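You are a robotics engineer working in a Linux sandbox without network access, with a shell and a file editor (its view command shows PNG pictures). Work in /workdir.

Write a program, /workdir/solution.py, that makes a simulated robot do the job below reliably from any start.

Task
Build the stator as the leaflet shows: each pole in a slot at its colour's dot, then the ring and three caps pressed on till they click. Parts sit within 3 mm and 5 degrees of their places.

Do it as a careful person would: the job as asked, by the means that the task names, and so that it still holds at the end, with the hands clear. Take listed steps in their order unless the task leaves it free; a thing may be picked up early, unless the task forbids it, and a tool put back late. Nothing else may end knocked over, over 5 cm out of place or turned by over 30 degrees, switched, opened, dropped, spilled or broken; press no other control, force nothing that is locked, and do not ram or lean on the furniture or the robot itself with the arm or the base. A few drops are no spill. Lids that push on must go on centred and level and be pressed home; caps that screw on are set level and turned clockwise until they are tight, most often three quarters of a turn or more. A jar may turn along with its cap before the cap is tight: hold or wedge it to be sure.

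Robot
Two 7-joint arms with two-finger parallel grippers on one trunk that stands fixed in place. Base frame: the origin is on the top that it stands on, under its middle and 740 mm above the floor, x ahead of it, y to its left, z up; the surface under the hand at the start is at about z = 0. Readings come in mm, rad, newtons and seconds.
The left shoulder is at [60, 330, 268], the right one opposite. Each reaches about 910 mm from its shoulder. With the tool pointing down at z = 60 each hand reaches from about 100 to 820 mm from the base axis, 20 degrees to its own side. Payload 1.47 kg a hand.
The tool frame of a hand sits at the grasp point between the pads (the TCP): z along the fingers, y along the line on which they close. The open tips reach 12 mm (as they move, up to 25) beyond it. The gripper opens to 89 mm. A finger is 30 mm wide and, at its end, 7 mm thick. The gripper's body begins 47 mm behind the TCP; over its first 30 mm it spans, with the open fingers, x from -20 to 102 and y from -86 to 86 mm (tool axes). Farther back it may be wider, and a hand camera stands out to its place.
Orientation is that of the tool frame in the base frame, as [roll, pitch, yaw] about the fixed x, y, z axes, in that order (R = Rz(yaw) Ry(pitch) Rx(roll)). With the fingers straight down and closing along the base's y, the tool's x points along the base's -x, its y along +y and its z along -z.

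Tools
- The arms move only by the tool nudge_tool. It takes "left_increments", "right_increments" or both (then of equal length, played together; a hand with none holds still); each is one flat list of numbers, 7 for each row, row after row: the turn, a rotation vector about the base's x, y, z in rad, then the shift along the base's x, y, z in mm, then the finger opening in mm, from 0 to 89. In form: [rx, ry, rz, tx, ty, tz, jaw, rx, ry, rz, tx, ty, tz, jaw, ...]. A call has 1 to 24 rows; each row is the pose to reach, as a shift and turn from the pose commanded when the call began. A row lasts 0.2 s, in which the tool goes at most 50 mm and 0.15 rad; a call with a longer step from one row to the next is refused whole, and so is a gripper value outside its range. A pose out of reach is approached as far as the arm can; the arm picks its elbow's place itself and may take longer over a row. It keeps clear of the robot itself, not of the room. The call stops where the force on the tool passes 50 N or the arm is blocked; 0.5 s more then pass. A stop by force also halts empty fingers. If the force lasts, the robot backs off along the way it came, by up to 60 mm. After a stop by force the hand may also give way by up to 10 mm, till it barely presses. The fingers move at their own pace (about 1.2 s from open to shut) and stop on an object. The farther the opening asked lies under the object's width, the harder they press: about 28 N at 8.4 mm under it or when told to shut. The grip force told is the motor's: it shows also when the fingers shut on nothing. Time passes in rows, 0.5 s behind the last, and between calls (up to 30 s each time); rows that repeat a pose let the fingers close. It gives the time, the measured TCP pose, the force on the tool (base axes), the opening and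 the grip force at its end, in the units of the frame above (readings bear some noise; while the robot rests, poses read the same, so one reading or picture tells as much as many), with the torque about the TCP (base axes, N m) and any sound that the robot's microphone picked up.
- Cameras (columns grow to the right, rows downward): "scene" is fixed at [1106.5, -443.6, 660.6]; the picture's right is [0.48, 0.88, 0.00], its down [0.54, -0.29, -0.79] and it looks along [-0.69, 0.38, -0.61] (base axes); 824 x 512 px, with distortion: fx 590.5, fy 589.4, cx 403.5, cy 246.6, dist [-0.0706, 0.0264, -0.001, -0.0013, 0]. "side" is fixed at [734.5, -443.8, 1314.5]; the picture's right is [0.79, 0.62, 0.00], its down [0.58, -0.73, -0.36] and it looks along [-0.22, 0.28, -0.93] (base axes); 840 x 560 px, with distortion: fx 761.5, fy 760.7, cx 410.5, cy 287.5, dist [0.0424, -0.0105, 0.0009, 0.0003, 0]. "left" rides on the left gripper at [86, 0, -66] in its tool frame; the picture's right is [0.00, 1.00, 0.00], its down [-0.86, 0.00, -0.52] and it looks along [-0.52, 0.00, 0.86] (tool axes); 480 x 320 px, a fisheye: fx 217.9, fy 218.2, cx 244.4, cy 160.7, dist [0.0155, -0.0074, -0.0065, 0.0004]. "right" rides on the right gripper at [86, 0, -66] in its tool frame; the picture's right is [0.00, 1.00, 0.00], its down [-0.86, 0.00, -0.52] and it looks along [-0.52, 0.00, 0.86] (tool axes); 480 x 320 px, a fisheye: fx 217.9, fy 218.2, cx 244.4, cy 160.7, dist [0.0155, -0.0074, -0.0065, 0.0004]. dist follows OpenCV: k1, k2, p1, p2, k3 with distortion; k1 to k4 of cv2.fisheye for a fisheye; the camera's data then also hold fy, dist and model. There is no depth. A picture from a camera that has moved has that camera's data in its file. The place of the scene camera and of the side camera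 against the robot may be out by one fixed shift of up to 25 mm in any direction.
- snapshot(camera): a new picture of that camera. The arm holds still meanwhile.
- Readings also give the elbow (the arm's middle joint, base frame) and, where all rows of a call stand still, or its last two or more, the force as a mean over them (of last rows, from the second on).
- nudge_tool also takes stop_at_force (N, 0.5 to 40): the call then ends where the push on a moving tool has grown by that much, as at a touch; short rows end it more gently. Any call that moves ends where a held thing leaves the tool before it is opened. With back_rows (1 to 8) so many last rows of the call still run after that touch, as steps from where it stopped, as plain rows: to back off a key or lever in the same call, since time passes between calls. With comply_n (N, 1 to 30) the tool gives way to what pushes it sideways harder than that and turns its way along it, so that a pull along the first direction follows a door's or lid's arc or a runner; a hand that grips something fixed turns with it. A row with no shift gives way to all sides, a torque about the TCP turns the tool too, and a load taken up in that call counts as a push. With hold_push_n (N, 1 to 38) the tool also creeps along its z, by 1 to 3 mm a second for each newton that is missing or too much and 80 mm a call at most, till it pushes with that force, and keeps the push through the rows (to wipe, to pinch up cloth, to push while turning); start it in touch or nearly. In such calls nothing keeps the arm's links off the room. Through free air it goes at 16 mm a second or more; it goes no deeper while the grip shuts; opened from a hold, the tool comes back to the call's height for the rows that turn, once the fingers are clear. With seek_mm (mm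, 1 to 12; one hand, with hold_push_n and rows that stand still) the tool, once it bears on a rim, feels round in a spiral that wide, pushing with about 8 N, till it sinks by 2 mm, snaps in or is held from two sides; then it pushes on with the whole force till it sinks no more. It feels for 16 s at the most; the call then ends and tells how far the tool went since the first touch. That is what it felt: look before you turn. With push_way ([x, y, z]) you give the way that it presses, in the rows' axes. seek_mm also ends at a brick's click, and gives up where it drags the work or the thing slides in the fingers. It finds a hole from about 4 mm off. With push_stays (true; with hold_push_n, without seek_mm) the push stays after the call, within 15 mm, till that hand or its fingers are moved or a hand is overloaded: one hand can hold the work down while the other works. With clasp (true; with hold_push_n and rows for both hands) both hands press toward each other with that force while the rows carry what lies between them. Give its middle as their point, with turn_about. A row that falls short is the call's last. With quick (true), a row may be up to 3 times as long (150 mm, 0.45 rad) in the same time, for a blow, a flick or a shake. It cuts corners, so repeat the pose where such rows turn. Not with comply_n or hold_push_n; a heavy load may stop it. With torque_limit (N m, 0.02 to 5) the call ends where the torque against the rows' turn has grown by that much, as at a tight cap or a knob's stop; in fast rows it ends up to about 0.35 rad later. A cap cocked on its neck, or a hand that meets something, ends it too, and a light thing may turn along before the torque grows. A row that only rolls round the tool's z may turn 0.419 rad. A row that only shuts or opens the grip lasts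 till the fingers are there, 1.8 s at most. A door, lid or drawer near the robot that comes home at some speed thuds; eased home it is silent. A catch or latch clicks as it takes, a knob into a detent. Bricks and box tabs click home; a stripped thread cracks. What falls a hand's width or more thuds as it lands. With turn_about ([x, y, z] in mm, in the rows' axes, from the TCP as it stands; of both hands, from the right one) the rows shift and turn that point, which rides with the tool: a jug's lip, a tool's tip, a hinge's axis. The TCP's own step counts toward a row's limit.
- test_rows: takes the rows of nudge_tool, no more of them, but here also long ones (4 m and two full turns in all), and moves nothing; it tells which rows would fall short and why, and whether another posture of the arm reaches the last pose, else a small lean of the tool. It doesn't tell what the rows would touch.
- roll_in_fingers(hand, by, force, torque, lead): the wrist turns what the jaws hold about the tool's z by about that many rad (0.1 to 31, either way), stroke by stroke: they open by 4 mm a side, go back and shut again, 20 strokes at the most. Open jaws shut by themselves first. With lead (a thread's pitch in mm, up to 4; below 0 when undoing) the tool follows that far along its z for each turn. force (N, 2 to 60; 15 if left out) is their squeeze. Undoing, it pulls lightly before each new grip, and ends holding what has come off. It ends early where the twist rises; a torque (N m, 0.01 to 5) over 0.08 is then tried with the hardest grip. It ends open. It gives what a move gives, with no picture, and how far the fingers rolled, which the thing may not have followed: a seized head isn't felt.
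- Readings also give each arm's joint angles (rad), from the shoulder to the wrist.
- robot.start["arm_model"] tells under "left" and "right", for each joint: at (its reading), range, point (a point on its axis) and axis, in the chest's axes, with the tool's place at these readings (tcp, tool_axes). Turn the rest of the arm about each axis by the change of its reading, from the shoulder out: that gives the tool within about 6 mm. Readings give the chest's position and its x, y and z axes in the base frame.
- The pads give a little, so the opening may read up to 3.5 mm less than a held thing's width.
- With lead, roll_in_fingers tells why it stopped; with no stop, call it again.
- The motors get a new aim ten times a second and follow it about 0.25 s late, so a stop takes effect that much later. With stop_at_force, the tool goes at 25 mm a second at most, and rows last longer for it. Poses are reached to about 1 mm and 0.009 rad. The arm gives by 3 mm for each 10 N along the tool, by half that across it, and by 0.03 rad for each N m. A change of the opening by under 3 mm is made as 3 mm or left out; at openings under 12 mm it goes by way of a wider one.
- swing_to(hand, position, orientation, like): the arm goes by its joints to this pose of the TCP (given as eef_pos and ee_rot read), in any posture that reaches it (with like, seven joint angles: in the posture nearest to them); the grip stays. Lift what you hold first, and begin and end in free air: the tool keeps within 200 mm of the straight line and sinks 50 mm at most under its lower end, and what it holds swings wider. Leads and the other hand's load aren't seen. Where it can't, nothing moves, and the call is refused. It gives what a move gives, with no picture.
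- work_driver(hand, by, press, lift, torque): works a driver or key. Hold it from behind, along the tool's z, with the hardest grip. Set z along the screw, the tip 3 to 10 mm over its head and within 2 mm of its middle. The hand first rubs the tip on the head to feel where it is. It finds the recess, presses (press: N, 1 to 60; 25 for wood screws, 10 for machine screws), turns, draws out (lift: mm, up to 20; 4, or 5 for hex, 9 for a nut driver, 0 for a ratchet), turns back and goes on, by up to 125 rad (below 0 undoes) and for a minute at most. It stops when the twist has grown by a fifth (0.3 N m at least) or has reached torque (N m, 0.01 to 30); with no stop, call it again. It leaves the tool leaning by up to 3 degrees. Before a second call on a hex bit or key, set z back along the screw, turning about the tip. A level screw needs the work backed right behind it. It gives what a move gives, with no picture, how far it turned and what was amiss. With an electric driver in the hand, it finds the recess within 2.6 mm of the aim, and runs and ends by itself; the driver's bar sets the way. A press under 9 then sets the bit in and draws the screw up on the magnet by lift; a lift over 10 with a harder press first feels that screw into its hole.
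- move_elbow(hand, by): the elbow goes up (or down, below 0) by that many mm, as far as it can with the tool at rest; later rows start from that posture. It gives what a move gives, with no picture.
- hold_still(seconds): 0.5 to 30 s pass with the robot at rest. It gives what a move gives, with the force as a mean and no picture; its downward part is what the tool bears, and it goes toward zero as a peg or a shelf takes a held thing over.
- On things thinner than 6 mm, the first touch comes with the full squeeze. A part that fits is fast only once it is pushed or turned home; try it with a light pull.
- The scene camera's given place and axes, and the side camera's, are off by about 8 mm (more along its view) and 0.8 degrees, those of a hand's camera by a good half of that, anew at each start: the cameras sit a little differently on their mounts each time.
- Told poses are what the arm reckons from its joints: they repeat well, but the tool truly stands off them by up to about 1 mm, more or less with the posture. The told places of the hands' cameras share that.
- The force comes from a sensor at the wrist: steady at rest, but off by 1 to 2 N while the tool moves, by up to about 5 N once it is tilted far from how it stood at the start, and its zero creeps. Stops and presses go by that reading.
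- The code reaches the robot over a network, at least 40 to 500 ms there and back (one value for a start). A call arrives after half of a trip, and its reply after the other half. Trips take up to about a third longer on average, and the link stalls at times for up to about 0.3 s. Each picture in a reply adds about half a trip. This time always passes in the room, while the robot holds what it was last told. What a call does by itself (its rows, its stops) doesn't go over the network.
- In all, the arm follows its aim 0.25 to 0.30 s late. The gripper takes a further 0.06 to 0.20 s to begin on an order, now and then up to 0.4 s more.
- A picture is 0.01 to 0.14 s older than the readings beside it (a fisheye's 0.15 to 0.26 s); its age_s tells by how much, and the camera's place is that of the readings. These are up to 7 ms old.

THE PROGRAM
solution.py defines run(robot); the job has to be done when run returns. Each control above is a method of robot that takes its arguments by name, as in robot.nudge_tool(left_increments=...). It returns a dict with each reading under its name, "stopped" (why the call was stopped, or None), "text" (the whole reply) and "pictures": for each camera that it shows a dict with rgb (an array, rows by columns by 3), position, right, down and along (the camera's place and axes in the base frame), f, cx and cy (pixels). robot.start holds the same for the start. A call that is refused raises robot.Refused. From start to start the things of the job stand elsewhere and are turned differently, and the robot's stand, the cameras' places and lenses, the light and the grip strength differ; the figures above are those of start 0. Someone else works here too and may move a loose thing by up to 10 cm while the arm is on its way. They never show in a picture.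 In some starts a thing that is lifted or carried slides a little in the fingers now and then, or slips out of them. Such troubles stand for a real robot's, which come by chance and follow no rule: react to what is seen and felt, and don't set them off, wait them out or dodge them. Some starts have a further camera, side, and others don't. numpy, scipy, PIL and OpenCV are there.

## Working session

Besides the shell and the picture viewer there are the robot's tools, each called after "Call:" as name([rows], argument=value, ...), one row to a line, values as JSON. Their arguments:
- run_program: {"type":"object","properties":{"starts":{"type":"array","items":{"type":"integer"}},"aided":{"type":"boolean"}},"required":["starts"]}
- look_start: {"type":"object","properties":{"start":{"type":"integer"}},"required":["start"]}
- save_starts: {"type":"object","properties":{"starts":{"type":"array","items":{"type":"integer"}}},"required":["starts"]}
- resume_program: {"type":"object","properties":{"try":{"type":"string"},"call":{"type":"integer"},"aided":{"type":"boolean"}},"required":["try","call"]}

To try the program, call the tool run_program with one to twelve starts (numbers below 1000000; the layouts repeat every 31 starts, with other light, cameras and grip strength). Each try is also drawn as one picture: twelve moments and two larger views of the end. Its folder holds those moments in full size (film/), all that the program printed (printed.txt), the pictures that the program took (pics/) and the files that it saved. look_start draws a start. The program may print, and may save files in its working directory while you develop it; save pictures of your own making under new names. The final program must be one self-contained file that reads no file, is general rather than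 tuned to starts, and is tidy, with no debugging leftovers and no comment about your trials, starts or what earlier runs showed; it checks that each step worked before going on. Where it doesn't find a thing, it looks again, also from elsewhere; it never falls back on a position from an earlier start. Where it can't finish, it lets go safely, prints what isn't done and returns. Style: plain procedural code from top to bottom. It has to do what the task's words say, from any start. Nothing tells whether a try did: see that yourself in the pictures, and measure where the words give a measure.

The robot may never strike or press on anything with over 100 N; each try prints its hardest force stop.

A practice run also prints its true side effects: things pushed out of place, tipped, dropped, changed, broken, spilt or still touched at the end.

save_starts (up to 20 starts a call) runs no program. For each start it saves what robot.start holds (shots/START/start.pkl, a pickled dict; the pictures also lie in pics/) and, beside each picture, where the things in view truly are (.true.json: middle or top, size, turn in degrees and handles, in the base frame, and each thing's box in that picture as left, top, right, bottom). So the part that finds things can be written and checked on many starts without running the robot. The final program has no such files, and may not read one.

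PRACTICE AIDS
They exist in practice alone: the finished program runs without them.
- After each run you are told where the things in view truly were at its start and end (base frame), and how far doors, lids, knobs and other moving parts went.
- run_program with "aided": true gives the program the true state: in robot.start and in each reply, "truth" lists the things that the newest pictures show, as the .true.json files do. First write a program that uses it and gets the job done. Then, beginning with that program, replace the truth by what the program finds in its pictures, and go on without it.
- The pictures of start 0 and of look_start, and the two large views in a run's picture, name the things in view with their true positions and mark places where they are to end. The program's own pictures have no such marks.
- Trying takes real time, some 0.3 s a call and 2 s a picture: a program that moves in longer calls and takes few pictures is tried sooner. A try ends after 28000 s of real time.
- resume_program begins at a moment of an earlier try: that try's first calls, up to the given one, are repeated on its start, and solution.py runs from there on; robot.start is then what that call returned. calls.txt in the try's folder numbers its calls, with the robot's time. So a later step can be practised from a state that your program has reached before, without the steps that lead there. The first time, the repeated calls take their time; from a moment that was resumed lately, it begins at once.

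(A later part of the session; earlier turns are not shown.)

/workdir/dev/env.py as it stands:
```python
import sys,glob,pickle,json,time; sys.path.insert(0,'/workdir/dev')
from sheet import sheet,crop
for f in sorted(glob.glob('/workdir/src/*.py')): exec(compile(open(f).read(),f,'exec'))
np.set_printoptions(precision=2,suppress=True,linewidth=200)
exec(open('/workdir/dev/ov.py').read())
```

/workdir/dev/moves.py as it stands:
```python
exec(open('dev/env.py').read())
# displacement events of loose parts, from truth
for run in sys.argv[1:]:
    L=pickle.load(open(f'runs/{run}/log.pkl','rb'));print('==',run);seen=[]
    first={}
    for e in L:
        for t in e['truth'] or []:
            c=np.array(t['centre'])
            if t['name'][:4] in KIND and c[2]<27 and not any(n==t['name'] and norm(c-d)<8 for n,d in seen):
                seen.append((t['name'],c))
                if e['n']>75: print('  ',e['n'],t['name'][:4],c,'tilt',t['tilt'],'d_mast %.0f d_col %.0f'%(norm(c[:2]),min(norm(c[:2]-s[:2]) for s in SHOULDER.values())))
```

```bash
cd /workdir; cat src/90_job.py; cat dev/trace.py
```

```text
# ---------------------------------------------------------------- fitting

def fitting_pose(grip):
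    """The tool's pose when the held part sits in its place."""
    p, angle = seat(grip.hold.kind, grip.index)
    R = pointing_down(angle + grip.turn)
    return p - R @ S.held[grip.hand].p, R


def line_up(grip, gap):
    """Brings the held part over its place, `gap` higher than it will sit, measuring the carrier on the way."""
    hand = grip.hand
    for _ in range(3):
        p, R = fitting_pose(grip)
        q, cost = station(hand, p, R, S.held[hand].width)
        if not np.isfinite(cost):
            raise Setback("the place is out of this hand's reach")
        travel(hand, q)
        if not locate_carrier(take_picture(hand)):
            S.stator_looks = 3
            raise Setback("the carrier's dots do not show")
        if norm(fitting_pose(grip)[0] - p) < 15:
            break
    p, R = fitting_pose(grip)
    move(hand, p + (gap + 6) * UP, R, stop_at_force=8)
    locate_carrier(take_picture(hand))


def height(hand):
    return tool_pose(hand)[0][2]


def feel_in(grip, gap, entered, force):
    """Lowers the part gently and, where it meets a rim, feels round till it gets within `entered` of its seat."""
    hand = grip.hand
    line_up(grip, gap)
    for search in (2, 2.5, 4):
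        p, R = fitting_pose(grip)
        move_exactly(hand, p + gap * UP, R, stop_at_force=8)
        move(hand, S.aim[hand][0] - (gap + 2) * UP, step=2.5, stop_at_force=4)
        if entered < height(hand) - p[2] < gap + 2:
            press(hand, force, seek_mm=search)
        if height(hand) - p[2] < entered:
            return
        rise_to(hand, p[2] + gap + 6, step=5)
        locate_carrier(take_picture(hand))
    S.stator_looks = 3
    raise Setback("the part does not go in")


def push_home(hand, top, opening, forces, clicks=-np.inf):
    """Feels with the finger tips whether the part's top is at this point; pushes while it is higher or a click is due."""
    level = top[2] + tip_reach(opening) + 2
    rise_to(hand, level + 14)
    set_jaw(hand, opening)
    move(hand, at_height(top, level + 12), stop_at_force=6)
    move(hand, at_height(S.aim[hand][0], level - 6), step=2, stop_at_force=6)
    for force in forces:
        if -2.5 < height(hand) - level < 8 and (height(hand) - level > 1.2 or S.clicks < clicks):
            press(hand, force)
    miss = height(hand) - level
    rise_to(hand, level + 20)
    if abs(miss) > 2.5:
        S.stator_looks = 3
        raise Setback(f"the part's top is {miss:.0f} mm off its height")


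def fit_pole(grip):
    hand = grip.hand
    feel_in(grip, 29, 12, 8)
    move(hand, S.aim[hand][0] + UP)
    set_jaw(hand, 29)
    S.held[hand] = None
    middle, angle = seat(grip.hold.kind, grip.index)
    push_home(hand, middle - 2.5 * heading(angle) + 17.1 * UP, 0, (15, 28))


def click_home(grip, clicks, top, tips_apart, opening):
    """Lets go of the part and presses on its top till the clicks reach this count. Without a click it must bear a light pull."""
    hand, hold, (p, R) = grip.hand, S.held[grip.hand], fitting_pose(grip)
    set_jaw(hand, opening)
    S.held[hand] = None
    move(hand, S.aim[hand][0], R)
    push_home(hand, seat(hold.kind, grip.index)[0] + top * UP, tips_apart, (26, 32, 38), clicks)
    if S.clicks < clicks:
        set_jaw(hand, opening)
        move(hand, p + 2 * UP, step=4, stop_at_force=5)
        shut_on_part(hand)
        if not move(hand, S.aim[hand][0] + 12 * UP, step=1, stop_at_force=2.5):
            S.held[hand] = hold
            raise Setback("the part does not click")
        set_jaw(hand, opening)
        S.clicks = clicks


def ring_turn(cam):
    """How far the ring on the shaft is turned away from the key."""
    locate_carrier(cam)
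    p, angle = seat("ring", 0)
    cam.valid &= ~silhouettes(cam, [(*p[:2], SHAFT[0] + 1, SHAFT[1], RING_SEAT)])
    view, freedom = close_up(cam, p, RING.radius + 5), np.diag([1.5, 1.5, 1.5, 0, 0, 1])[[0, 1, 2, 5]]
    fit = min((refine_pose(view, "ring", RING, p + 1.5 * UP, rot_z(angle + turn), freedom, rounds=4)
               for turn in np.linspace(-0.12, 0.12, 5)), key=lambda fit: fit.misfit)
    fit = refine_pose(view, "ring", RING, fit.p, fit.R, freedom, rounds=12)
    return wrap(azimuth(fit.R[:, 0]) - angle)


def fit_ring(grip):
    """The key leaves the ring some play, and the click fixes its turn; so it is set straight before it is pressed."""
    hand, clicks = grip.hand, S.clicks + 1
    feel_in(grip, 26, 12, 10)
    for _ in range(4):
        set_jaw(hand, 70)
        turn = ring_turn(take_picture(hand))
        if abs(turn) < np.radians(2) or S.clicks >= clicks:
            return click_home(grip, clicks, 3, 43, 70)
        shut_on_part(hand)
        move(hand, S.aim[hand][0], rot_z(-turn) @ S.aim[hand][1])
    raise Setback("the ring cannot be set straight")


def fit_cap(grip):
    clicks = S.clicks + 1
    feel_in(grip, 14, 7, 8)
    if S.clicks < clicks:
        press(grip.hand, 16)
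    click_home(grip, clicks, HALF_HEIGHT["cap"], 0, 22)


def install(kind, places):
    """Fits one part of this kind in one of the places and gives that place."""
    for _ in range(20):
        try:
            clear_hands(places)
            if S.stator_looks:
                S.stator_looks -= 1
                clear_stator(kind, places, sure=False)
                S.stator_looks = 0
            part = find_part(kind)
            grip = plan_fitting(part, places) if part and part.R[2, 2] > 0.7 else None
            if grip:
                pick_up(grip, part)
                {"ring": fit_ring, "cap": fit_cap}.get(kind, fit_pole)(grip)
                return grip.index
            if part:
                rearrange(part, places)
            else:
                clear_stator(kind, places, sure=True)
        except (Setback, S.robot.Refused, ValueError, cv2.error) as setback:
            print(f"{NAMES[kind]}: {setback}; trying again.")
    raise Setback(f"no attempt with the {NAMES[kind]} worked")


# ---------------------------------------------------------------- the job

def look_round():
    """Pictures from all round, taken with both hands high up."""
    cams = []
    for hand in HANDS:
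        p, R = link_frames(hand, joints(hand))[-1]
        q = postures(hand, at_height(p, 360), R)
        q = q[np.argmin(norm(q - joints(hand)))]
        for q7 in np.sign(q[6]) * np.array([2.4, 0.8, -0.8, -2.4]):
            swing(hand, np.r_[q[:6], q7])
            cams.append(take_picture(hand))
    return cams


def measure_carrier():
    """Sets up the hands' cameras on the carrier and reads its dots and its key; gives the pictures, or none if it fails."""
    S.dot_colours, cams = np.zeros((9, 3)), []
    for hand in sorted(HANDS, key=lambda hand: norm(SHOULDER[hand] - S.centre)):
        for _ in range(3):
            try:
                cams += calibrate(hand)
                S.calibrated = sorted({hand, *S.calibrated})
                break
            except Setback as setback:
                print(f"Measuring with the {hand} hand: {setback}.")
    keys = sum((key_scores(cam) for cam in cams), np.zeros(9))
    S.key = int(np.argmax(keys))
    dots_read = S.dot_colours.any(1).all() and (np.bincount(np.argmax(S.dot_colours, 1), minlength=3) == 3).all()
    return cams if dots_read and keys[S.key] > 1.5 * np.sort(keys)[-2] else []


def survey():
    """Maps the room and finds the carrier and the loose parts."""
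    wide = look_round()
    views = wide
    for attempt in range(5):
        places = carrier_candidates(views + [take_picture(name) for name in S.fixed_cameras])
        if places:
            S.centre = places[attempt // 2 % len(places)]
            map_room(wide, S.centre)
            S.resting = {hand: resting_postures(hand) for hand in HANDS}
            close = measure_carrier()
            for cam in wide + close if close else []:
                note_parts(cam)
            if close:
                return
            for hand in HANDS:
                step_aside(hand, np.array([[*S.centre, 250]]))
        views = [take_picture(hand) for hand in HANDS] if places else look_round()
    raise Setback("the carrier was not found")


def withdraw():
    """Puts down whatever the hands still hold and takes them away from the stator."""
    for _ in range(3):
        try:
            clear_hands([])
            for hand in S.resting:
                if norm((tool_pose(hand)[0] - S.centre)[:2]) < 150:
                    step_aside(hand, np.array([[*S.centre, 150]]))
            return
        except Setback as setback:
            print(f"Withdrawing: {setback}.")
    for hand in HANDS:
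        if S.held[hand]:
            move(hand, at_height(S.aim[hand][0], 28), step=8, stop_at_force=3)
            set_jaw(hand, width(hand) + 20)
            rise_to(hand, HOVER)


def run(robot):
    S.robot, S.reply, S.random = robot, robot.start, np.random.default_rng(0)
    S.fixed_cameras = [name for name in robot.start["pictures"] if name not in HANDS]
    S.aim, S.settled = {hand: tool_pose(hand) for hand in HANDS}, True
    S.jaw, S.held, S.mount = dict.fromkeys(HANDS, 89.0), dict.fromkeys(HANDS), dict.fromkeys(HANDS, np.zeros(6))
    S.failed, S.blocked, S.resting, S.calibrated = {hand: [] for hand in HANDS}, [], {}, []
    S.yaw, S.loose, S.fitted, S.clicks, S.stator_looks = 0.0, [], [], 0, 0
    steps = [colour for colour in COLOURS for _ in range(3)] + ["ring"] + ["cap"] * 3
    try:
        survey()
        places = {colour: list(np.flatnonzero(np.argmax(S.dot_colours, 1) == k)) for k, colour in enumerate(COLOURS)}
        places.update(ring=[0], cap=[0, 1, 2])
        for kind in steps:
            index = install(kind, places[kind])
            places[kind].remove(index)
            S.fitted.append((kind, index))
        print("The stator is built." if S.clicks >= 4 else "Not done: a part that had clicked has come loose again.")
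    except Setback as setback:
        print(f"Not done, as {setback}: " + ", ".join(NAMES[kind] for kind in steps[len(S.fitted):]) + ".")
    try:
        withdraw()
    except Setback as setback:
        print(f"Not done: clearing the hands, as {setback}.")


# ---- development tracing
import pickle, time, zlib
np.set_printoptions(precision=1, suppress=True, linewidth=200)
LOG, OUT, CALLS = [], [], []
class Spy:
    def __init__(s, r): s.r, s.n, s.start, s.Refused = r, 0, r.start, r.Refused
    def __getattr__(s, name):
        def call(**k):
            s.n += 1
            try: r = getattr(s.r, name)(**k)
            except s.r.Refused as e:
                s.n -= 1; say('REFUSED', name, e, np.round(k.get('like', 0), 2).tolist(), {h: joints(h).round(2).tolist() for h in HANDS}); raise
            if name == 'snapshot':
                pic = dict(r['pictures'][k['camera']]); pic['rgb'] = cv2.imencode('.png', pic['rgb'])[1]
                LOG.append(dict(n=s.n, cam=k['camera'], pic=pic, truth=r.get('truth'), mount=dict(S.mount), st={a: b for a, b in S.reply.items() if a not in ('pictures', 'truth')}))
                S.truth = r.get('truth') or []
            else:
                extra = [l for l in r['text'].split('\n') if l and not l.startswith(('left_', 'right_', 'chest', 'clock', 'right joints', 'left joints', 'stopped', 'stops so'))]
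                h = k.get('hand') or ('left' if 'left_increments' in k else 'right')
                CALLS.append((s.n, name, k, S.aim.copy(), {a: b for a, b in r.items() if a not in ('pictures', 'truth', 'text')}))
                if extra or k.get('hold_push_n', 0) > 2 or r['stopped'] and 'as much as' not in r['stopped']:
                    say('   .', name[:5], {a: b for a, b in k.items() if a in ('stop_at_force', 'hold_push_n', 'seek_mm')}, np.array(r[h + '_eef_pos']), r[h + '_contact_force'], r[h + '_width'], r['clock'], (r['stopped'] or '')[14:].split(':', 1)[-1][:25], [x.replace('tool went since the first touch', '') for x in extra])
            return r
        return call
def say(*a): OUT.append(f'{S.robot.n:4d} ' + ' '.join(map(str, a)))
def print(*a): say('PRINT', *a)
def short(t): return f"{t['name'][:4]}{[round(x) for x in t['centre']]}y{t['yaw']:.0f}t{t['tilt']}"
def nearest(p, word=''):
    ts = [t for t in getattr(S, 'truth', []) if word in t['name']]
    return short(min(ts, key=lambda t: norm(np.array(t['centre'][:2]) - p[:2]))) if ts else ''
def traced(name, after=None, before=None):
    f = globals()[name]
    def g(*a, **k):
        if before: say(name, before(*a, **k))
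        r = f(*a, **k)
        if after: say(name, '->', after(r, *a, **k))
        return r
    globals()[name] = g
traced('match_part', lambda r, cam, kind, spot, **k: (f'{kind} {r.p} y{np.degrees(azimuth(r.R[:, 0])):.1f} up{r.R[2, 2]:.1f} mis{r.misfit:.2f} mk{r.marked:.1f} li{r.likeness:.2f}' if r else f'{kind} NONE at {spot}') + ' ' + nearest(spot))
traced('locate_carrier', lambda r, cam: f'{r} {S.centre[:2].round(2).tolist()} {np.degrees(S.yaw):.2f} ' + nearest(S.centre, 'carrier'))
traced('calibrate', lambda r, hand: f'{hand} {len(r)} {S.mount[hand][:3]} {S.mount[hand][3:] * 1000} {S.centre} {np.degrees(S.yaw):.1f} ' + nearest(S.centre, 'carrier'))
traced('survey', lambda r: f'key {S.key} {np.degrees(slot_angles(S.yaw)[S.key]):.0f} colours {np.argmax(S.dot_colours, 1)} {S.dot_colours.max(1).min()} leaflet {S.leaflet[0]} loose {[(s.kind[:2], int(s.trust)) for s in S.loose]}')
traced('plan_fitting') if 0 else None
traced('pick_up', lambda r, grip, part: f'held {S.held[grip.hand].p} w{S.held[grip.hand].width} clock {S.reply["clock"]}', lambda grip, part: f'{grip.hand} cost {grip.cost:.1f} index {getattr(grip, "index", None)} tilt {np.degrees(np.arcsin((part.R @ grip.hold.R.T)[2, 0])):.0f}>{np.degrees(getattr(grip, "tilt", 0)):.0f} {grip.hold.p}')
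traced('set_down', None, lambda hand, t: f'{hand} {t.spot} cost {t.cost:.1f}')
traced('find_stray', lambda r, cams, kind: f'{kind} {r[0]} votes {r[1]:.2f} views {len(cams)} ' + nearest(r[0], {'ring': 'ring', 'cap': 'cap'}.get(kind, kind)))
traced('plan_pinch', lambda r, kind, p: f'{r.hand} cost {r.cost:.1f} {r.p} open {r.opening}')
traced('press', lambda r, hand, force, **k: f'clicks {S.clicks}', lambda hand, force, **k: f'{force} {k} from {tool_pose(hand)[0]}') if 0 else None
traced('search_table', None, lambda kind: kind)
traced('install', lambda r, kind, places: f'==== {kind} {r} clock {S.reply["clock"]} cpu {time.process_time():.0f}')
traced('ring_turn', lambda r, cam: f'{np.degrees(r):.1f} ' + nearest(S.centre, 'ring'))
STATES = {}
_install = install
def install(kind, places):
    STATES[S.robot.n] = pickle.dumps(({a: b for a, b in vars(S).items() if a not in ('robot', 'reply')}, kind, places))
    return _install(kind, places)
_run = run
def run(robot):
    import builtins, traceback
    t0 = time.process_time()
    try: _run(Spy(robot))
    except Exception: OUT.append(traceback.format_exc())
    finally:
        pickle.dump(STATES, open('states.pkl', 'wb')); pickle.dump(LOG, open('log.pkl', 'wb')); pickle.dump(CALLS, open('calls.pkl', 'wb')); open('trace.txt', 'w').write('\n'.join(OUT) + '\n')
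        builtins.print(f'calls {S.robot.n} pics {len(LOG)} cpu {time.process_time() - t0:.0f}', sum('PRINT' in l for l in OUT), 'prints;', OUT[-1][-100:])
```

```bash
cd /workdir; ls runs/021_start3; grep -n "====" runs/021_start3/trace.txt; awk '/==== blue/{c++} c>=3' runs/021_start3/trace.txt | cut -c1-230 | head -90
```

```text
calls.pkl
calls.txt
film
film.png
log.pkl
pics
printed.txt
solution.py
states.pkl
trace.txt
12: 106 install -> ==== red 5 clock 185.3 cpu 22
26: 174 install -> ==== red 8 clock 310.1 cpu 39
35: 206 install -> ==== red 2 clock 382.4 cpu 45
44: 238 install -> ==== yellow 6 clock 455.9 cpu 52
53: 270 install -> ==== yellow 3 clock 527.6 cpu 58
62: 304 install -> ==== yellow 0 clock 587.4 cpu 64
87: 398 install -> ==== blue 7 clock 739.9 cpu 77
95: 427 install -> ==== blue 4 clock 789.2 cpu 83
110: 486 install -> ==== blue 1 clock 904.3 cpu 98
 486 install -> ==== blue 1 clock 904.3 cpu 98
 491 match_part -> ring [486.2 539.7  14. ] y178.7 up1.0 mis0.10 mk1.0 li0.91 conn[487, 539, 14]y-91t0
 491 pick_up left cost 3.2 index 0 tilt 0>0 [ 0.   0.  17.3]
 495 match_part -> ring [486.3 539.2  14. ] y179.4 up1.0 mis0.09 mk1.0 li0.91 conn[487, 539, 14]y-91t0
 497 match_part -> ring [486.8 539.1  14. ] y179.8 up1.0 mis0.13 mk1.0 li0.99 conn[487, 539, 14]y-91t0
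 502 pick_up -> held [ 0.1  0.  17.1] w51.6 clock 933.0
 505 locate_carrier -> True [364.47, 209.78] 14.65 stat[365, 208, 32]y65t0
 507 locate_carrier -> True [364.4, 209.6] 14.62 stat[365, 208, 32]y65t0
 511    . nudge {'hold_push_n': 10, 'seek_mm': 2} [364.3 208.3  75.3] [-1.4, -2.3, 0.7] 51.1 962.1  it sank and bears again, ['the left : [-0.5, -0.1, -0.5]']
 513 locate_carrier -> True [363.89, 209.1] 14.55 stat[364, 208, 32]y65t0
 513 ring_turn -> 0.6 conn[364, 208, 58]y64t0
 519    . nudge {'hold_push_n': 26} [365.2 207.5  84.3] [-9.6, 0.5, 26.1] 45.1 977.7  ['heard: snap']
 521    . nudge {} [363.3 209.6 103.6] [-1.1, -1.1, -0.3] 42.5 981.8  the held thing left the  []
 521 PRINT ring: stopped in row 3 (left hand): the held thing left the tool; the commanded pose is now the measured one; trying again.
 529 match_part -> ring NONE at [ -86.9 -153.1   12. ] mask[255, -45, 9]y-58t0
 537 match_part -> ring NONE at [ 570.5 -784.2   12. ] mask[332, -118, 9]y46t0
 537 search_table ring
 566 match_part -> ring NONE at [-37.5 -94.6  12. ] mask[255, -45, 9]y-58t0
 566 search_table ring
 571 match_part -> ring NONE at [361.3 522.2  12. ] red [361, 250, 31]y93t0
 571 search_table ring
 576 match_part -> ring NONE at [401.9 512.2  12. ] red [361, 250, 31]y93t0
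 580 match_part -> ring NONE at [473.9 727.5  12. ] red [361, 250, 31]y93t0
 584 match_part -> ring NONE at [669.5 832.9  12. ] blue[389, 241, 31]y54t0
 584 search_table ring
 709 match_part -> ring NONE at [-42.3 -71.9  12. ] mask[255, -45, 9]y-58t0
 709 search_table ring
 724 match_part -> ring NONE at [  357.5 -1015.     12. ] mask[332, -118, 9]y46t0
 724 search_table ring
 825 match_part -> ring NONE at [-54.  119.2  12. ] mask[255, -45, 9]y-58t0
 825 search_table ring
 831 match_part -> ring NONE at [ 16.5 258.2  12. ] blue[323, 212, 31]y174t0
 831 search_table ring
 839 match_part -> ring NONE at [ 31.4 235.4  12. ] blue[323, 212, 31]y174t0
 844 locate_carrier -> True [363.89, 209.17] 14.42 stat[364, 208, 32]y65t0
 847 locate_carrier -> True [364.0, 208.95] 14.48 stat[364, 208, 32]y65t0
 850 locate_carrier -> True [363.92, 208.84] 14.50 stat[364, 208, 32]y65t0
 853 locate_carrier -> True [363.96, 208.98] 14.43 stat[364, 208, 32]y65t0
 853 find_stray -> ring [356.5 206.5  35. ] votes 0.54 views 4 conn[364, 208, 57]y64t0
 853 plan_pinch -> left cost 26.5 [356.5 206.5  76. ] open 89
 860 PRINT ring: the part on the stator does not come free; trying again.
 867 match_part -> ring NONE at [152.5 207.7  12. ] blue[320, 210, 31]y174t0
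 876 match_part -> ring NONE at [ 55.2 -98.4  12. ] mask[255, -45, 9]y-58t0
 876 search_table ring
 883 match_part -> ring NONE at [  10.1 -194.5   12. ] mask[255, -45, 9]y-58t0
 883 search_table ring
 895 match_part -> ring NONE at [ 287.9 -438.5   12. ] mask[332, -118, 9]y46t0
 895 search_table ring
 900 match_part -> ring NONE at [395.6 399.8  12. ] red [358, 247, 31]y93t0
 903 match_part -> ring NONE at [ 182.8 -598.3   12. ] mask[332, -118, 9]y46t0
 903 search_table ring
 910 match_part -> ring NONE at [487.4 632.4  12. ] red [358, 247, 31]y93t0
 914 match_part -> ring NONE at [621.2 598.2  12. ] stat[626, 223, 133]y-83t0
 914 search_table ring
1038 match_part -> ring NONE at [258.6  72.6  12. ] mask[255, -45, 9]y-58t0
1038 search_table ring
1044 match_part -> ring NONE at [455.8 135.5  12. ] red [398, 186, 31]y-26t0
1050 match_part -> ring NONE at [240.   47.9  12. ] mask[255, -45, 9]y-58t0
1053 match_part -> ring NONE at [259.4 -62.7  12. ] mask[255, -45, 9]y-58t0
1056 locate_carrier -> True [360.45, 205.9] 14.23 stat[361, 205, 32]y64t0
1060 locate_carrier -> True [360.19, 205.84] 14.16 stat[361, 205, 32]y64t0
1065 locate_carrier -> True [360.18, 206.14] 14.14 stat[361, 205, 32]y64t0
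1068 locate_carrier -> True [360.51, 205.82] 14.09 stat[361, 205, 32]y64t0
1068 find_stray -> ring [355.5 200.8  35. ] votes 0.54 views 4 conn[361, 205, 57]y64t0
1068 plan_pinch -> left cost 27.2 [355.5 200.8  76. ] open 89
1075 PRINT ring: the part on the stator does not come free; trying again.
1076 search_table ring
1082 match_part -> ring NONE at [ 280.3 -376.3   12. ] mask[332, -118, 9]y46t0
1082 search_table ring
1088 match_part -> ring NONE at [ 551.5 -349.7   12. ] yell[655, -335, 50]y-93t0
1088 search_table ring
1124 match_part -> ring NONE at [  243.5 -1028.     12. ] mask[332, -118, 9]y46t0
1124 search_table ring
1194 match_part -> ring NONE at [  35.5 -172.9   12. ] mask[255, -45, 9]y-58t0
1194 search_table ring
1202 match_part -> ring NONE at [ -42.6 -250.1   12. ] mask[255, -45, 9]y-58t0
1202 search_table ring
1221 match_part -> ring NONE at [ 287.7 -439.9   12. ] mask[332, -118, 9]y46t0
1221 search_table ring
1226 match_part -> ring NONE at [394.8 400.9  12. ] red [353, 247, 31]y93t0
1226 search_table ring
1231 match_part -> ring NONE at [405. 502.  12.] red [353, 247, 31]y93t0
1234 match_part -> ring NONE at [495.  679.2  12. ] red [353, 247, 31]y93t0
1237 match_part -> ring NONE at [642.8 601.5  12. ] stat[626, 223, 133]y-83t0
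1237 search_table ring
1376 PRINT ring: no hand gets a view of the place; trying again.
1376 search_table ring
1395 match_part -> ring NONE at [ -38.7 -124.8   12. ] mask[255, -45, 9]y-58t0
1395 search_table ring
1401 match_part -> ring NONE at [363.3 518.3  12. ] red [353, 247, 31]y93t0
```

```bash
cd /workdir; awk '/==== blue/{c++} c>=2' runs/021_start17/trace.txt | cut -c1-230 | grep -v "search_table\|NONE" | head -70; python dev/moves.py runs/021_start17 | tail -20
```

```text
 844 install -> ==== blue 5 clock 1617.7 cpu 219
 852 match_part -> blue [ 859.  -231.7   18.4] y-41.8 up0.0 mis0.43 mk0.6 li0.69 blue[937, -223, 50]y-43t0
 852 PRINT blue pole: no hand gets a view of the place; trying again.
 910 locate_carrier -> True [342.05, -236.45] -9.27 stat[342, -236, 32]y-39t0
 916 locate_carrier -> True [341.15, -235.9] -9.18 stat[342, -236, 32]y-39t0
 919 locate_carrier -> True [341.49, -236.1] -9.32 stat[342, -236, 32]y-39t0
 928 locate_carrier -> True [342.16, -236.25] -9.12 stat[342, -236, 32]y-39t0
 928 find_stray -> blue [ 377.2 -276.3   31. ] votes 0.52 views 4 blue[378, -277, 30]y-48t90
 928 plan_pinch -> right cost 30.8 [ 377.2 -276.3   76. ] open 64
 934 PRINT blue pole: the fingers shut on nothing; trying again.
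 990 locate_carrier -> True [341.98, -236.36] -9.30 stat[342, -236, 32]y-39t0
 993 locate_carrier -> True [341.76, -236.28] -9.16 stat[342, -236, 32]y-39t0
1000 locate_carrier -> True [342.44, -235.88] -9.24 stat[342, -236, 32]y-39t0
1003 locate_carrier -> True [342.07, -236.32] -9.17 stat[342, -236, 32]y-39t0
1003 find_stray -> blue [ 379.6 -276.3   35. ] votes 0.53 views 4 blue[378, -277, 30]y-48t90
1003 plan_pinch -> right cost 26.7 [ 379.6 -276.3   76. ] open 64
1008 PRINT blue pole: the fingers shut on nothing; trying again.
1071 locate_carrier -> True [341.71, -236.36] -9.37 stat[342, -236, 32]y-39t0
1074 locate_carrier -> True [342.15, -236.37] -9.23 stat[342, -236, 32]y-39t0
1080 locate_carrier -> True [341.19, -236.11] -9.30 stat[342, -236, 32]y-39t0
1089 locate_carrier -> True [342.34, -235.84] -9.18 stat[342, -236, 32]y-39t0
1089 find_stray -> blue [ 374.8 -273.3   35. ] votes 0.52 views 4 blue[378, -277, 30]y-49t90
1089 plan_pinch -> right cost 26.8 [ 374.8 -273.3   76. ] open 64
1094 PRINT blue pole: the fingers shut on nothing; trying again.
1163 locate_carrier -> True [341.83, -236.43] -9.37 stat[342, -236, 32]y-39t0
1166 locate_carrier -> True [342.09, -236.14] -9.20 stat[342, -236, 32]y-39t0
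1172 locate_carrier -> True [341.08, -235.98] -9.26 stat[342, -236, 32]y-39t0
1181 locate_carrier -> True [342.35, -236.0] -9.27 stat[342, -236, 32]y-39t0
1181 find_stray -> blue [ 374.8 -273.5   35. ] votes 0.52 views 4 blue[378, -277, 30]y-49t90
1181 plan_pinch -> right cost 27.0 [ 374.8 -273.5   76. ] open 64
1187 PRINT blue pole: the fingers shut on nothing; trying again.
1210 match_part -> blue [ 971.2 -347.7   13.3] y-124.9 up-0.0 mis0.70 mk0.8 li0.80 blue[937, -223, 50]y-43t0
1210 PRINT blue pole: no hand gets a view of the place; trying again.
1275 locate_carrier -> True [342.02, -236.1] -9.43 stat[342, -236, 32]y-39t0
1278 locate_carrier -> True [341.89, -236.13] -9.19 stat[342, -236, 32]y-39t0
1284 locate_carrier -> True [341.2, -235.75] -9.01 stat[342, -236, 32]y-39t0
1293 locate_carrier -> True [342.25, -235.96] -9.23 stat[342, -236, 32]y-39t0
1293 find_stray -> blue [ 374.7 -273.5   35. ] votes 0.52 views 4 blue[378, -277, 30]y-49t90
1293 plan_pinch -> right cost 26.8 [ 374.7 -273.5   76. ] open 64
1298 PRINT blue pole: the fingers shut on nothing; trying again.
1361 locate_carrier -> True [341.13, -235.58] -9.27 stat[342, -236, 32]y-39t0
1367 locate_carrier -> True [341.96, -236.43] -9.23 stat[342, -236, 32]y-39t0
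1373 locate_carrier -> True [341.2, -235.82] -9.23 stat[342, -236, 32]y-39t0
1382 locate_carrier -> True [342.51, -236.24] -9.24 stat[342, -236, 32]y-39t0
1382 find_stray -> blue [ 377.5 -276.2   35. ] votes 0.52 views 4 blue[378, -277, 30]y-49t90
1382 plan_pinch -> right cost 26.7 [ 377.5 -276.2   76. ] open 64
1387 PRINT blue pole: the fingers shut on nothing; trying again.
1393 match_part -> blue [ 952.1 -313.5   19. ] y-19.6 up1.0 mis0.65 mk0.1 li0.54 blue[937, -223, 50]y-43t0
1396 match_part -> blue [ 991.1 -330.3   13.3] y-114.1 up-0.0 mis0.49 mk1.0 li0.90 blue[937, -223, 50]y-43t0
1396 PRINT blue pole: no hand can take the part where it lies; trying again.
1462 locate_carrier -> True [341.8, -236.3] -9.24 stat[342, -236, 32]y-39t0
1465 locate_carrier -> True [341.9, -236.19] -9.14 stat[342, -236, 32]y-39t0
1471 locate_carrier -> True [341.59, -235.92] -9.38 stat[342, -236, 32]y-39t0
1480 locate_carrier -> True [342.32, -236.38] -9.16 stat[342, -236, 32]y-39t0
1480 find_stray -> blue [ 377.3 -276.4   35. ] votes 0.53 views 4 blue[378, -277, 30]y-49t90
1480 plan_pinch -> right cost 27.0 [ 377.3 -276.4   76. ] open 64
1485 PRINT blue pole: the fingers shut on nothing; trying again.
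1551 locate_carrier -> True [342.23, -236.43] -9.28 stat[342, -236, 32]y-39t0
1554 locate_carrier -> True [341.93, -236.55] -9.20 stat[342, -236, 32]y-39t0
1560 locate_carrier -> True [341.32, -236.01] -9.26 stat[342, -236, 32]y-39t0
1569 locate_carrier -> True [342.18, -236.09] -9.22 stat[342, -236, 32]y-39t0
1569 find_stray -> blue [ 377.2 -276.1   35. ] votes 0.53 views 4 blue[378, -277, 30]y-49t90
1569 plan_pinch -> right cost 26.8 [ 377.2 -276.1   76. ] open 64
1575 PRINT blue pole: the fingers shut on nothing; trying again.
1604 match_part -> blue [ 925.4 -291.7   18.4] y-64.8 up0.0 mis0.41 mk1.0 li0.77 blue[937, -223, 50]y-43t0
1604 PRINT blue pole: no hand gets a view of the place; trying again.
1666 locate_carrier -> True [341.91, -236.26] -9.28 stat[342, -236, 32]y-39t0
1669 locate_carrier -> True [341.86, -236.15] -9.19 stat[342, -236, 32]y-39t0
1675 locate_carrier -> True [341.32, -236.01] -9.37 stat[342, -236, 32]y-39t0
1684 locate_carrier -> True [342.35, -235.98] -9.31 stat[342, -236, 32]y-39t0Traceback (most recent call last):
  File "/workdir/dev/moves.py", line 4, in <module>
    L=pickle.load(open(f'runs/{run}/log.pkl','rb'));print('==',run);seen=[]
                  ~~~~^^^^^^^^^^^^^^^^^^^^^^^^^^^^
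FileNotFoundError: [Errno 2] No such file or directory: 'runs/runs/021_start17/log.pkl'
```

```bash
cd /workdir; for r in 23 27; do echo "== $r"; grep -n "PRINT\|REFUSED" runs/021_start$r/trace.txt | cut -c1-260 | head -40; done; echo == 18;  grep -n "PRINT\|REFUSED\|hardest" runs/021_start18/trace.txt | cut -c1-260 | head
```

```text
== 23
24: 148 PRINT red pole: the part is no longer where it was; trying again.
103: 432 PRINT cap: stopped (left hand): the arm was blocked (upper arm on something outside); the commanded pose is now the measured one; trying again.
153: 478 PRINT cap: no hand can take the part where it lies; trying again.
158: 482 PRINT cap: there is no free way for the left arm; trying again.
226: 546 PRINT cap: no hand gets a view of the place; trying again.
263: 582 PRINT cap: there is no free way for the left arm; trying again.
274: 592 PRINT cap: there is no free way for the left arm; trying again.
295: 611 PRINT cap: the part is no longer where it was; trying again.
308: 622 PRINT cap: the part is no longer where it was; trying again.
322: 634 PRINT cap: the part is no longer where it was; trying again.
346: 656 PRINT cap: the fingers shut on nothing; trying again.
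368: 676 PRINT cap: the fingers shut on nothing; trying again.
390: 696 PRINT cap: the part is no longer where it was; trying again.
414: 718 PRINT cap: the part is no longer where it was; trying again.
427: 729 PRINT cap: the part is no longer where it was; trying again.
441: 741 PRINT cap: the part is no longer where it was; trying again.
458: 756 PRINT cap: the part is no longer where it was; trying again.
482: 778 PRINT cap: the fingers shut on nothing; trying again.
501: 795 PRINT cap: the part is no longer where it was; trying again.
514: 806 PRINT cap: the part is no longer where it was; trying again.
535: 825 PRINT cap: stopped (left hand): the arm was blocked (upper arm on something outside); the commanded pose is now the measured one; trying again.
551: 840 PRINT cap: stopped (left hand): the arm was blocked (upper arm on something outside); the commanded pose is now the measured one; trying again.
607: 895 PRINT cap: no hand can take the part where it lies; trying again.
621: 908 PRINT cap: no hand gets a view of the place; trying again.
622: 908 PRINT Not done, as no attempt with the cap worked: cap.
== 27
33: 183 PRINT yellow pole: the part is no longer where it was; trying again.
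104: 440 PRINT cap: stopped (left hand): the held thing left the tool; the commanded pose is now the measured one; trying again.
139: 574 PRINT cap: no hand gets a view of the place; trying again.
147: 631 PRINT cap: the left arm has taken another posture than was asked; trying again.
148: 637 PRINT cap: there is no free way for the right arm; trying again.
150: 655 PRINT cap: there is no free way for the left arm; trying again.
151: 657 PRINT cap: there is no free way for the left arm; trying again.
152: 661 PRINT cap: the right arm has taken another posture than was asked; trying again.
154: 665 PRINT No look from there: there is no free way for the left arm.
155: 688 PRINT cap: there is no free way for the right arm; trying again.
161: 701 PRINT cap: the part is no longer where it was; trying again.
166: 716 PRINT cap: the part is no longer where it was; trying again.
169: 730 REFUSED swing_to it found no way there; nothing moved [-2.9, -1.03, -0.14, 1.82, -0.05, 2.87, -1.92] {'left': [-2.86, -0.97, -0.47, 1.83, -0.43, 2.57, -1.78], 'right': [2.07, -0.21, -2.18, 2.09, -0.21, 0.93, 0.86]}
170: 731 REFUSED swing_to it found no way there; nothing moved [-2.9, -1.03, -0.14, 1.82, -0.05, 2.87, -1.92] {'left': [-2.8, -1.02, -0.32, 1.82, -0.2, 2.73, -1.74], 'right': [2.07, -0.21, -2.18, 2.09, -0.21, 0.93, 0.86]}
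171: 732 REFUSED swing_to it found no way there; nothing moved [-2.9, -1.03, -0.14, 1.82, -0.05, 2.87, -1.92] {'left': [-2.77, -1.04, -0.24, 1.82, -0.08, 2.8, -1.71], 'right': [2.07, -0.21, -2.18, 2.09, -0.21, 0.93, 0.86]}
172: 732 REFUSED swing_to it found no way there; nothing moved [-2.84, -1.04, -0.19, 1.82, -0.06, 2.84, -1.82] {'left': [-2.77, -1.04, -0.24, 1.82, -0.08, 2.8, -1.71], 'right': [2.07, -0.21, -2.18, 2.09, -0.21, 0.93, 0.86]}
173: 732 PRINT No look from there: the left arm cannot swing there (it found no way there; nothing moved).
174: 738 PRINT cap: no hand gets a view of the place; trying again.
176: 762 PRINT cap: no hand gets a view of the place; trying again.
180: 811 PRINT cap: no hand gets a view of the place; trying again.
185: 873 PRINT cap: stopped (left hand): the arm was blocked (upper arm on something outside); the commanded pose is now the measured one; trying again.
199: 886 PRINT cap: the part is no longer where it was; trying again.
212: 897 PRINT cap: the part is no longer where it was; trying again.
227: 910 PRINT cap: the part is no longer where it was; trying again.
243: 924 PRINT cap: the part is no longer where it was; trying again.
257: 936 PRINT cap: the part is no longer where it was; trying again.
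272: 949 PRINT cap: the part is no longer where it was; trying again.
291: 966 PRINT cap: the part is no longer where it was; trying again.
292: 966 PRINT Not done, as no attempt with the cap worked: cap.
== 18
53: 277 PRINT yellow pole: stopped in row 5 (right hand): the held thing left the tool; the commanded pose is now the measured one; trying again.
66: 319    . nudge {'stop_at_force': 8} [230.6 140.4  47. ] [-0.6, 0.0, -1.9] 29.2 524.7  the arm was blocked (for ['the left forearm leant on something, up to 46 N', 'hardest press of base, trunk or arm so far: 41 N']
67: 319 PRINT yellow pole: stopped in row 6 (left hand): the arm was blocked (forearm on something outside); the commanded pose is now the measured one; trying again.
68: 320    . hold_ {} [ 439.8 -329.8  339.8] [0.1, 0.2, 0.1] 70.4 525.8  ['hardest press of base, trunk or arm so far: 41 N']
69: 321    . nudge {} [230.3 140.1 160. ] [-0.6, 0.1, -1.8] 29.2 527.7  ['hardest press of base, trunk or arm so far: 41 N']
71: 322    . swing {} [ 390.1 -519.5  340.4] [0.0, 0.3, 0.1] 70.4 530.5  ['hardest press of base, trunk or arm so far: 41 N']
72: 323    . swing {} [329.5   9.6 278.1] [-0.7, -0.2, -2.3] 29.2 531.8  ['hardest press of base, trunk or arm so far: 41 N']
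73: 324    . swing {} [ 383.7 -127.1  347.2] [-0.2, -0.4, -2.9] 29.2 533.2  ['hardest press of base, trunk or arm so far: 41 N']
74: 325    . swing {} [ 432.6 -245.3  303. ] [-0.7, -0.9, -2.3] 29.2 534.5  ['hardest press of base, trunk or arm so far: 41 N']
75: 326    . swing {} [ 498.3 -288.8  159.8] [-0.1, -0.6, -2.1] 29.2 535.8  ['hardest press of base, trunk or arm so far: 41 N']
```

```bash
cd /workdir; awk '/==== ring/{c++} c>=1' runs/021_start23/trace.txt | cut -c1-210 | grep -v "hardest press of base, trunk or arm so far: [0-9]* N'\]$" | head -110; python dev/moves.py 021_start17 021_start23 021_start27 | tail -40
```

```text
 426 install -> ==== ring 0 clock 670.1 cpu 86
 432 PRINT cap: stopped (left hand): the arm was blocked (upper arm on something outside); the commanded pose is now the measured one; trying again.
 441 match_part -> cap [ 643.  -166.8    9. ] y7.4 up1.0 mis0.22 mk0.0 li1.44 mask[643, -167, 9]y107t0
 441 pick_up right cost 2.8 index 2 tilt 0>0 [ 0.  0. 21.]
 445 match_part -> cap [ 643.1 -166.9    9. ] y5.5 up1.0 mis0.20 mk0.0 li1.43 mask[643, -167, 9]y107t0
 447 match_part -> cap [ 643.1 -166.6    9. ] y-4.9 up1.0 mis0.23 mk0.0 li1.39 mask[643, -167, 9]y107t0
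 451 pick_up -> held [-0.2  0.  21.2] w12.9 clock 708.1
 454 locate_carrier -> True [500.82, -80.17] -10.09 stat[500, -80, 32]y0t0
 456 locate_carrier -> True [500.71, -80.24] -10.03 stat[500, -80, 32]y0t0
 467 install -> ==== cap 2 clock 734.1 cpu 88
 475 match_part -> cap [874.4  27.6   9. ] y5.3 up1.0 mis0.53 mk0.0 li1.50 mask[874, 29, 9]y-10t0
 478 match_part -> cap [873.6  27.2   9. ] y7.6 up1.0 mis0.45 mk0.0 li1.50 mask[874, 29, 9]y-10t0
 478 PRINT cap: no hand can take the part where it lies; trying again.
 482 PRINT cap: there is no free way for the left arm; trying again.
 486 match_part -> cap NONE at [ 306.6 -172.    11. ] yell[459, -87, 31]y-171t0
 492 match_part -> cap NONE at [ 131.8 -277.5   11. ] yell[459, -87, 31]y-171t0
 498 match_part -> cap NONE at [ 277.8 -358.3   11. ] blue[474, -112, 31]y-130t0
 501 match_part -> cap NONE at [419.   95.8  11. ] blue[486, -41, 31]y109t0
 506 match_part -> cap [638.9  41.    9. ] y-1.9 up1.0 mis0.26 mk0.0 li1.50 mask[639, 42, 9]y-133t0
 506 pick_up right cost 6.4 index 0 tilt 0>0 [ 0.  0. 21.]
 512 match_part -> cap [638.6  41.3   9. ] y1.6 up1.0 mis0.29 mk0.0 li1.50 mask[639, 42, 9]y-133t0
 514 match_part -> cap [638.1  41.5   9. ] y-6.8 up1.0 mis0.26 mk0.0 li1.44 mask[639, 42, 9]y-133t0
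 519 pick_up -> held [-0.2  0.  21. ] w12.9 clock 816.8
 523 locate_carrier -> True [500.95, -80.02] -10.17 stat[500, -80, 32]y0t0
 525 locate_carrier -> True [500.77, -79.85] -10.14 stat[500, -80, 32]y0t0
 536 install -> ==== cap 0 clock 846.0 cpu 106
 541 match_part -> cap NONE at [ 431.7 -234.    11. ] blue[474, -112, 31]y-130t0
 546 match_part -> cap [877.4  31.5   6.5] y-34.2 up0.0 mis0.48 mk0.0 li1.50 mask[874, 29, 9]y-10t0
 546 PRINT cap: no hand gets a view of the place; trying again.
 565 match_part -> cap [ -13.3 -310.8    6.5] y29.0 up0.0 mis0.40 mk1.0 li0.81 yell[459, -87, 31]y-171t0
 582 PRINT cap: there is no free way for the left arm; trying again.
 588 match_part -> cap NONE at [ 308.3 -238.6   11. ] blue[474, -112, 31]y-130t0
 591 match_part -> cap NONE at [ 372.4 -373.7   11. ] blue[474, -112, 31]y-130t0
 592 PRINT cap: there is no free way for the left arm; trying again.
 599 match_part -> cap [ 779.5 -455.6    6.5] y-89.8 up0.0 mis0.16 mk0.0 li1.50 yell[527, -112, 31]y-50t0
 607 match_part -> cap [ 778.7 -463.     6.5] y-78.3 up0.0 mis0.43 mk0.0 li1.50 yell[527, -112, 31]y-50t0
 607 pick_up right cost 11.7 index None tilt -8>60 [-4.  -0.  22.3]
 611 match_part -> cap [ 763.3 -478.4    6.5] y-75.8 up0.0 mis0.01 mk0.0 li1.50 yell[527, -112, 31]y-50t0
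 611 PRINT cap: the part is no longer where it was; trying again.
 615 match_part -> cap [ 770.8 -474.2    6.5] y-83.7 up0.0 mis0.48 mk0.0 li1.50 yell[527, -112, 31]y-50t0
 618 match_part -> cap [ 760.8 -473.2    6.5] y-79.7 up0.0 mis0.69 mk0.0 li1.49 yell[527, -112, 31]y-50t0
 618 pick_up right cost 9.3 index None tilt -8>60 [-4.  -0.  22.3]
 622 match_part -> cap [ 742.9 -493.     6.5] y-80.4 up0.0 mis0.01 mk0.0 li1.50 yell[527, -112, 31]y-50t0
 622 PRINT cap: the part is no longer where it was; trying again.
 627 match_part -> cap [ 763.2 -484.1    6.5] y-179.4 up0.0 mis0.20 mk0.0 li1.50 yell[527, -112, 31]y-50t0
 630 match_part -> cap [ 747.3 -460.4    6.5] y-129.0 up0.0 mis0.05 mk0.0 li1.50 yell[527, -112, 31]y-50t0
 630 pick_up right cost 8.2 index None tilt -8>60 [-4.  -0.  22.3]
 634 match_part -> cap [ 749.3 -475.3    6.5] y-128.5 up0.0 mis0.01 mk0.0 li1.50 yell[527, -112, 31]y-50t0
 634 PRINT cap: the part is no longer where it was; trying again.
 638 match_part -> cap [ 749.1 -466.2    6.5] y88.1 up0.0 mis0.16 mk0.0 li1.50 yell[527, -112, 31]y-50t0
 644 match_part -> cap [ 734.6 -457.9    6.5] y-91.4 up0.0 mis0.62 mk0.0 li1.47 yell[527, -112, 31]y-50t0
 644 pick_up right cost 12.0 index None tilt 55>-15 [-11.   -0.   21.3]
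 650 match_part -> cap [ 746.1 -457.3    6.5] y-90.9 up0.0 mis0.05 mk0.0 li1.50 yell[527, -112, 31]y-50t0
 652 match_part -> cap [ 740.9 -460.     6.5] y-91.4 up0.0 mis0.11 mk0.0 li1.49 yell[527, -112, 31]y-50t0
 656 PRINT cap: the fingers shut on nothing; trying again.
 663 match_part -> cap [ 723.1 -456.     6.5] y-91.3 up0.0 mis0.12 mk0.0 li1.50 yell[527, -112, 31]y-50t0
 666 match_part -> cap [ 731.9 -465.5    6.5] y28.9 up0.0 mis0.15 mk0.0 li1.50 yell[527, -112, 31]y-50t0
 666 pick_up right cost 6.6 index None tilt 20>20 [-11.   -0.   20.9]
 670 match_part -> cap [ 725.5 -458.8    6.5] y2.6 up0.0 mis0.16 mk1.0 li1.48 yell[527, -112, 31]y-50t0
 672 match_part -> cap [ 733.7 -464.3    6.5] y0.1 up0.0 mis0.08 mk1.0 li1.48 yell[527, -112, 31]y-50t0
 676 PRINT cap: the fingers shut on nothing; trying again.
 681 match_part -> cap [ 747.2 -457.4    6.5] y-89.0 up0.0 mis0.08 mk-0.5 li1.44 yell[527, -112, 31]y-50t0
 689 match_part -> cap [ 754.3 -462.3    6.5] y-89.5 up0.0 mis0.28 mk0.0 li1.50 yell[527, -112, 31]y-50t0
 689 pick_up right cost 12.2 index None tilt 55>-15 [-11.   -0.   21.3]
 694 match_part -> cap [ 743.3 -457.8    6.5] y-88.8 up0.0 mis0.04 mk0.0 li1.48 yell[527, -112, 31]y-50t0
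 696 match_part -> cap [ 756.4 -474.     6.5] y-88.7 up0.0 mis0.02 mk0.0 li1.50 yell[527, -112, 31]y-50t0
 696 PRINT cap: the part is no longer where it was; trying again.
 706 match_part -> cap [ 768.7 -458.5    6.5] y91.1 up0.0 mis0.14 mk0.0 li1.50 yell[527, -112, 31]y-50t0
 712 match_part -> cap [ 757.7 -461.     6.5] y41.3 up0.0 mis0.29 mk0.8 li1.38 yell[527, -112, 31]y-50t0
 712 pick_up right cost 7.5 index None tilt -17>-17 [10.   0.  20.9]
 718 match_part -> cap [ 758.2 -481.1    6.5] y31.4 up0.0 mis0.00 mk0.0 li1.50 yell[527, -112, 31]y-50t0
 718 PRINT cap: the part is no longer where it was; trying again.
 722 match_part -> cap [ 740.9 -469.8    6.5] y-58.4 up0.0 mis0.16 mk0.0 li1.50 yell[527, -112, 31]y-50t0
 725 match_part -> cap [ 762.2 -479.3    6.5] y179.2 up0.0 mis0.37 mk0.7 li1.32 yell[527, -112, 31]y-50t0
 725 pick_up right cost 16.6 index None tilt 55>-15 [-11.   -0.   21.3]
 729 match_part -> cap [ 778.8 -488.3    6.5] y-171.2 up0.0 mis0.00 mk0.0 li1.50 yell[527, -112, 31]y-50t0
 729 PRINT cap: the part is no longer where it was; trying again.
 733 match_part -> cap [ 740.3 -470.7    6.5] y-124.9 up0.0 mis0.08 mk0.0 li1.50 yell[527, -112, 31]y-50t0
 737 match_part -> cap [ 723.5 -476.6    6.5] y-148.9 up0.0 mis0.01 mk0.0 li1.50 yell[527, -112, 31]y-50t0
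 737 pick_up right cost 7.7 index None tilt -8>60 [-4.  -0.  22.3]
 741 match_part -> cap [ 708.2 -469.4    6.5] y-147.3 up0.0 mis0.02 mk0.0 li1.50 yell[527, -112, 31]y-50t0
 741 PRINT cap: the part is no longer where it was; trying again.
 745 match_part -> cap [ 714.9 -460.4    6.5] y-176.1 up0.0 mis0.13 mk0.0 li1.50 yell[527, -112, 31]y-50t0
 748 match_part -> cap [ 697.4 -454.4    6.5] y-94.2 up0.0 mis0.20 mk0.0 li1.50 yell[527, -112, 31]y-50t0
 748 pick_up right cost 11.0 index None tilt 55>-15 [-11.   -0.   21.3]
 754 match_part -> cap [ 696.6 -462.8    6.5] y-99.0 up0.0 mis0.01 mk0.0 li1.50 yell[527, -112, 31]y-50t0
 756 match_part -> cap [ 709.3 -461.5    6.5] y-91.4 up0.0 mis0.02 mk0.0 li1.50 yell[527, -112, 31]y-50t0
 756 PRINT cap: the part is no longer where it was; trying again.
 763 match_part -> cap [ 714.1 -462.6    6.5] y89.6 up0.0 mis0.13 mk0.0 li1.50 yell[527, -112, 31]y-50t0
 766 match_part -> cap [ 723.8 -464.     6.5] y65.5 up0.0 mis0.19 mk0.0 li1.50 yell[527, -112, 31]y-50t0
 766 pick_up right cost 6.4 index None tilt 20>20 [-11.   -0.   20.8]
 771 match_part -> cap [ 713.3 -459.4    6.5] y83.2 up0.0 mis0.10 mk0.0 li1.50 yell[527, -112, 31]y-50t0
 773 match_part -> cap [ 704.1 -460.8    6.5] y89.0 up0.0 mis0.14 mk0.0 li1.50 yell[527, -112, 31]y-50t0
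 778 PRINT cap: the fingers shut on nothing; trying again.
 784 match_part -> cap [ 737.7 -465.3    6.5] y90.4 up0.0 mis0.16 mk0.0 li1.50 yell[527, -112, 31]y-50t0
 788 match_part -> cap [ 722.2 -474.3    6.5] y-129.0 up0.0 mis0.03 mk0.0 li1.50 yell[527, -112, 31]y-50t0
 788 pick_up right cost 9.6 index None tilt -8>60 [-4.  -0.  22.3]
 795 match_part -> cap [ 707.2 -481.5    6.5] y-129.6 up0.0 mis0.00 mk0.0 li1.50 yell[527, -112, 31]y-50t0
 795 PRINT cap: the part is no longer where it was; trying again.
 799 match_part -> cap [ 708.6 -460.3    6.5] y-89.3 up0.0 mis0.29 mk0.0 li1.50 yell[527, -112, 31]y-50t0
 802 match_part -> cap [ 728.6 -460.8    6.5] y87.8 up0.0 mis0.11 mk0.0 li1.50 yell[527, -112, 31]y-50t0
 802 pick_up right cost 6.3 index None tilt 20>20 [-11.   -0.   20.8]
 806 match_part -> cap [ 733.  -473.1    6.5] y98.8 up0.0 mis0.00 mk0.0 li1.50 yell[527, -112, 31]y-50t0
 806 PRINT cap: the part is no longer where it was; trying again.
 810 match_part -> cap NONE at [ 728.6 -460.8   15. ] yell[527, -112, 31]y-50t0
 814 match_part -> cap [874.5  27.9   9. ] y-0.5 up1.0 mis0.40 mk0.0 li1.50 mask[874, 29, 9]y-10t0
 818 match_part -> cap [874.3  27.8   9. ] y-0.6 up-1.0 mis0.36 mk0.3 li1.39 mask[874, 29, 9]y-10t0
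 818 pick_up left cost 22.0 index None tilt 55>-15 [-8.  -0.  21.8]
 825 PRINT cap: stopped (left hand): the arm was blocked (upper arm on something outside); the commanded pose is now the measured one; trying again.
 834 match_part -> cap [874.3  27.5   9. ] y14.6 up1.0 mis0.40 mk0.0 li1.50 mask[874, 29, 9]y-10t0
== 021_start17
   98 red  [340. 180.  19.] tilt 0 d_mast 385 d_col 318
   120 red  [ 524. -256.   13.] tilt 90 d_mast 583 d_col 470
   120 red  [ 559. -269.   19.] tilt 0 d_mast 620 d_col 503
   159 red  [ 517. -252.   13.] tilt 90 d_mast 575 d_col 464
   159 red  [ 547. -267.   19.] tilt 0 d_mast 609 d_col 491
   176 red  [ 505. -246.   13.] tilt 90 d_mast 562 d_col 453
   192 red  [ 490. -243.   13.] tilt 90 d_mast 547 d_col 439
   301 red  [ 518. -464.   19.] tilt 180 d_mast 695 d_col 477
   322 red  [ 557. -137.   13.] tilt 90 d_mast 574 d_col 533
   344 red  [ 458. -503.   19.] tilt 180 d_mast 680 d_col 434
   365 red  [ 602. -142.   13.] tilt 90 d_mast 619 d_col 574
   402 red  [ 420. -580.   19.] tilt 0 d_mast 716 d_col 438
   418 red  [ 450. -606.   18.] tilt 90 d_mast 755 d_col 478
   444 red  [ 294. -564.   19.] tilt 0 d_mast 636 d_col 331
   521 yell [ 504. -414.   19.] tilt 0 d_mast 652 d_col 452
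   575 yell [ 316. -117.   19.] tilt 0 d_mast 337 d_col 333
   787 blue [ 662. -255.   13.] tilt 90 d_mast 709 d_col 607
   787 mask [ 619. -232.    9.] tilt 0 d_mast 661 d_col 568
   815 blue [322. 159.  19.] tilt 0 d_mast 359 d_col 313
== 021_start23
   148 red  [199. -37.  19.] tilt 0 d_mast 202 d_col 324
   271 yell [ 501. -402.   19.] tilt 0 d_mast 642 d_col 447
== 021_start27
   183 yell [473. 129.  19.] tilt 0 d_mast 490 d_col 459
   446 mask [816. 239.   9.] tilt 180 d_mast 850 d_col 761
   469 mask [ 301. -100.    9.] tilt 0 d_mast 317 d_col 333
   534 mask [401.  39.   9.] tilt 0 d_mast 403 d_col 448
```

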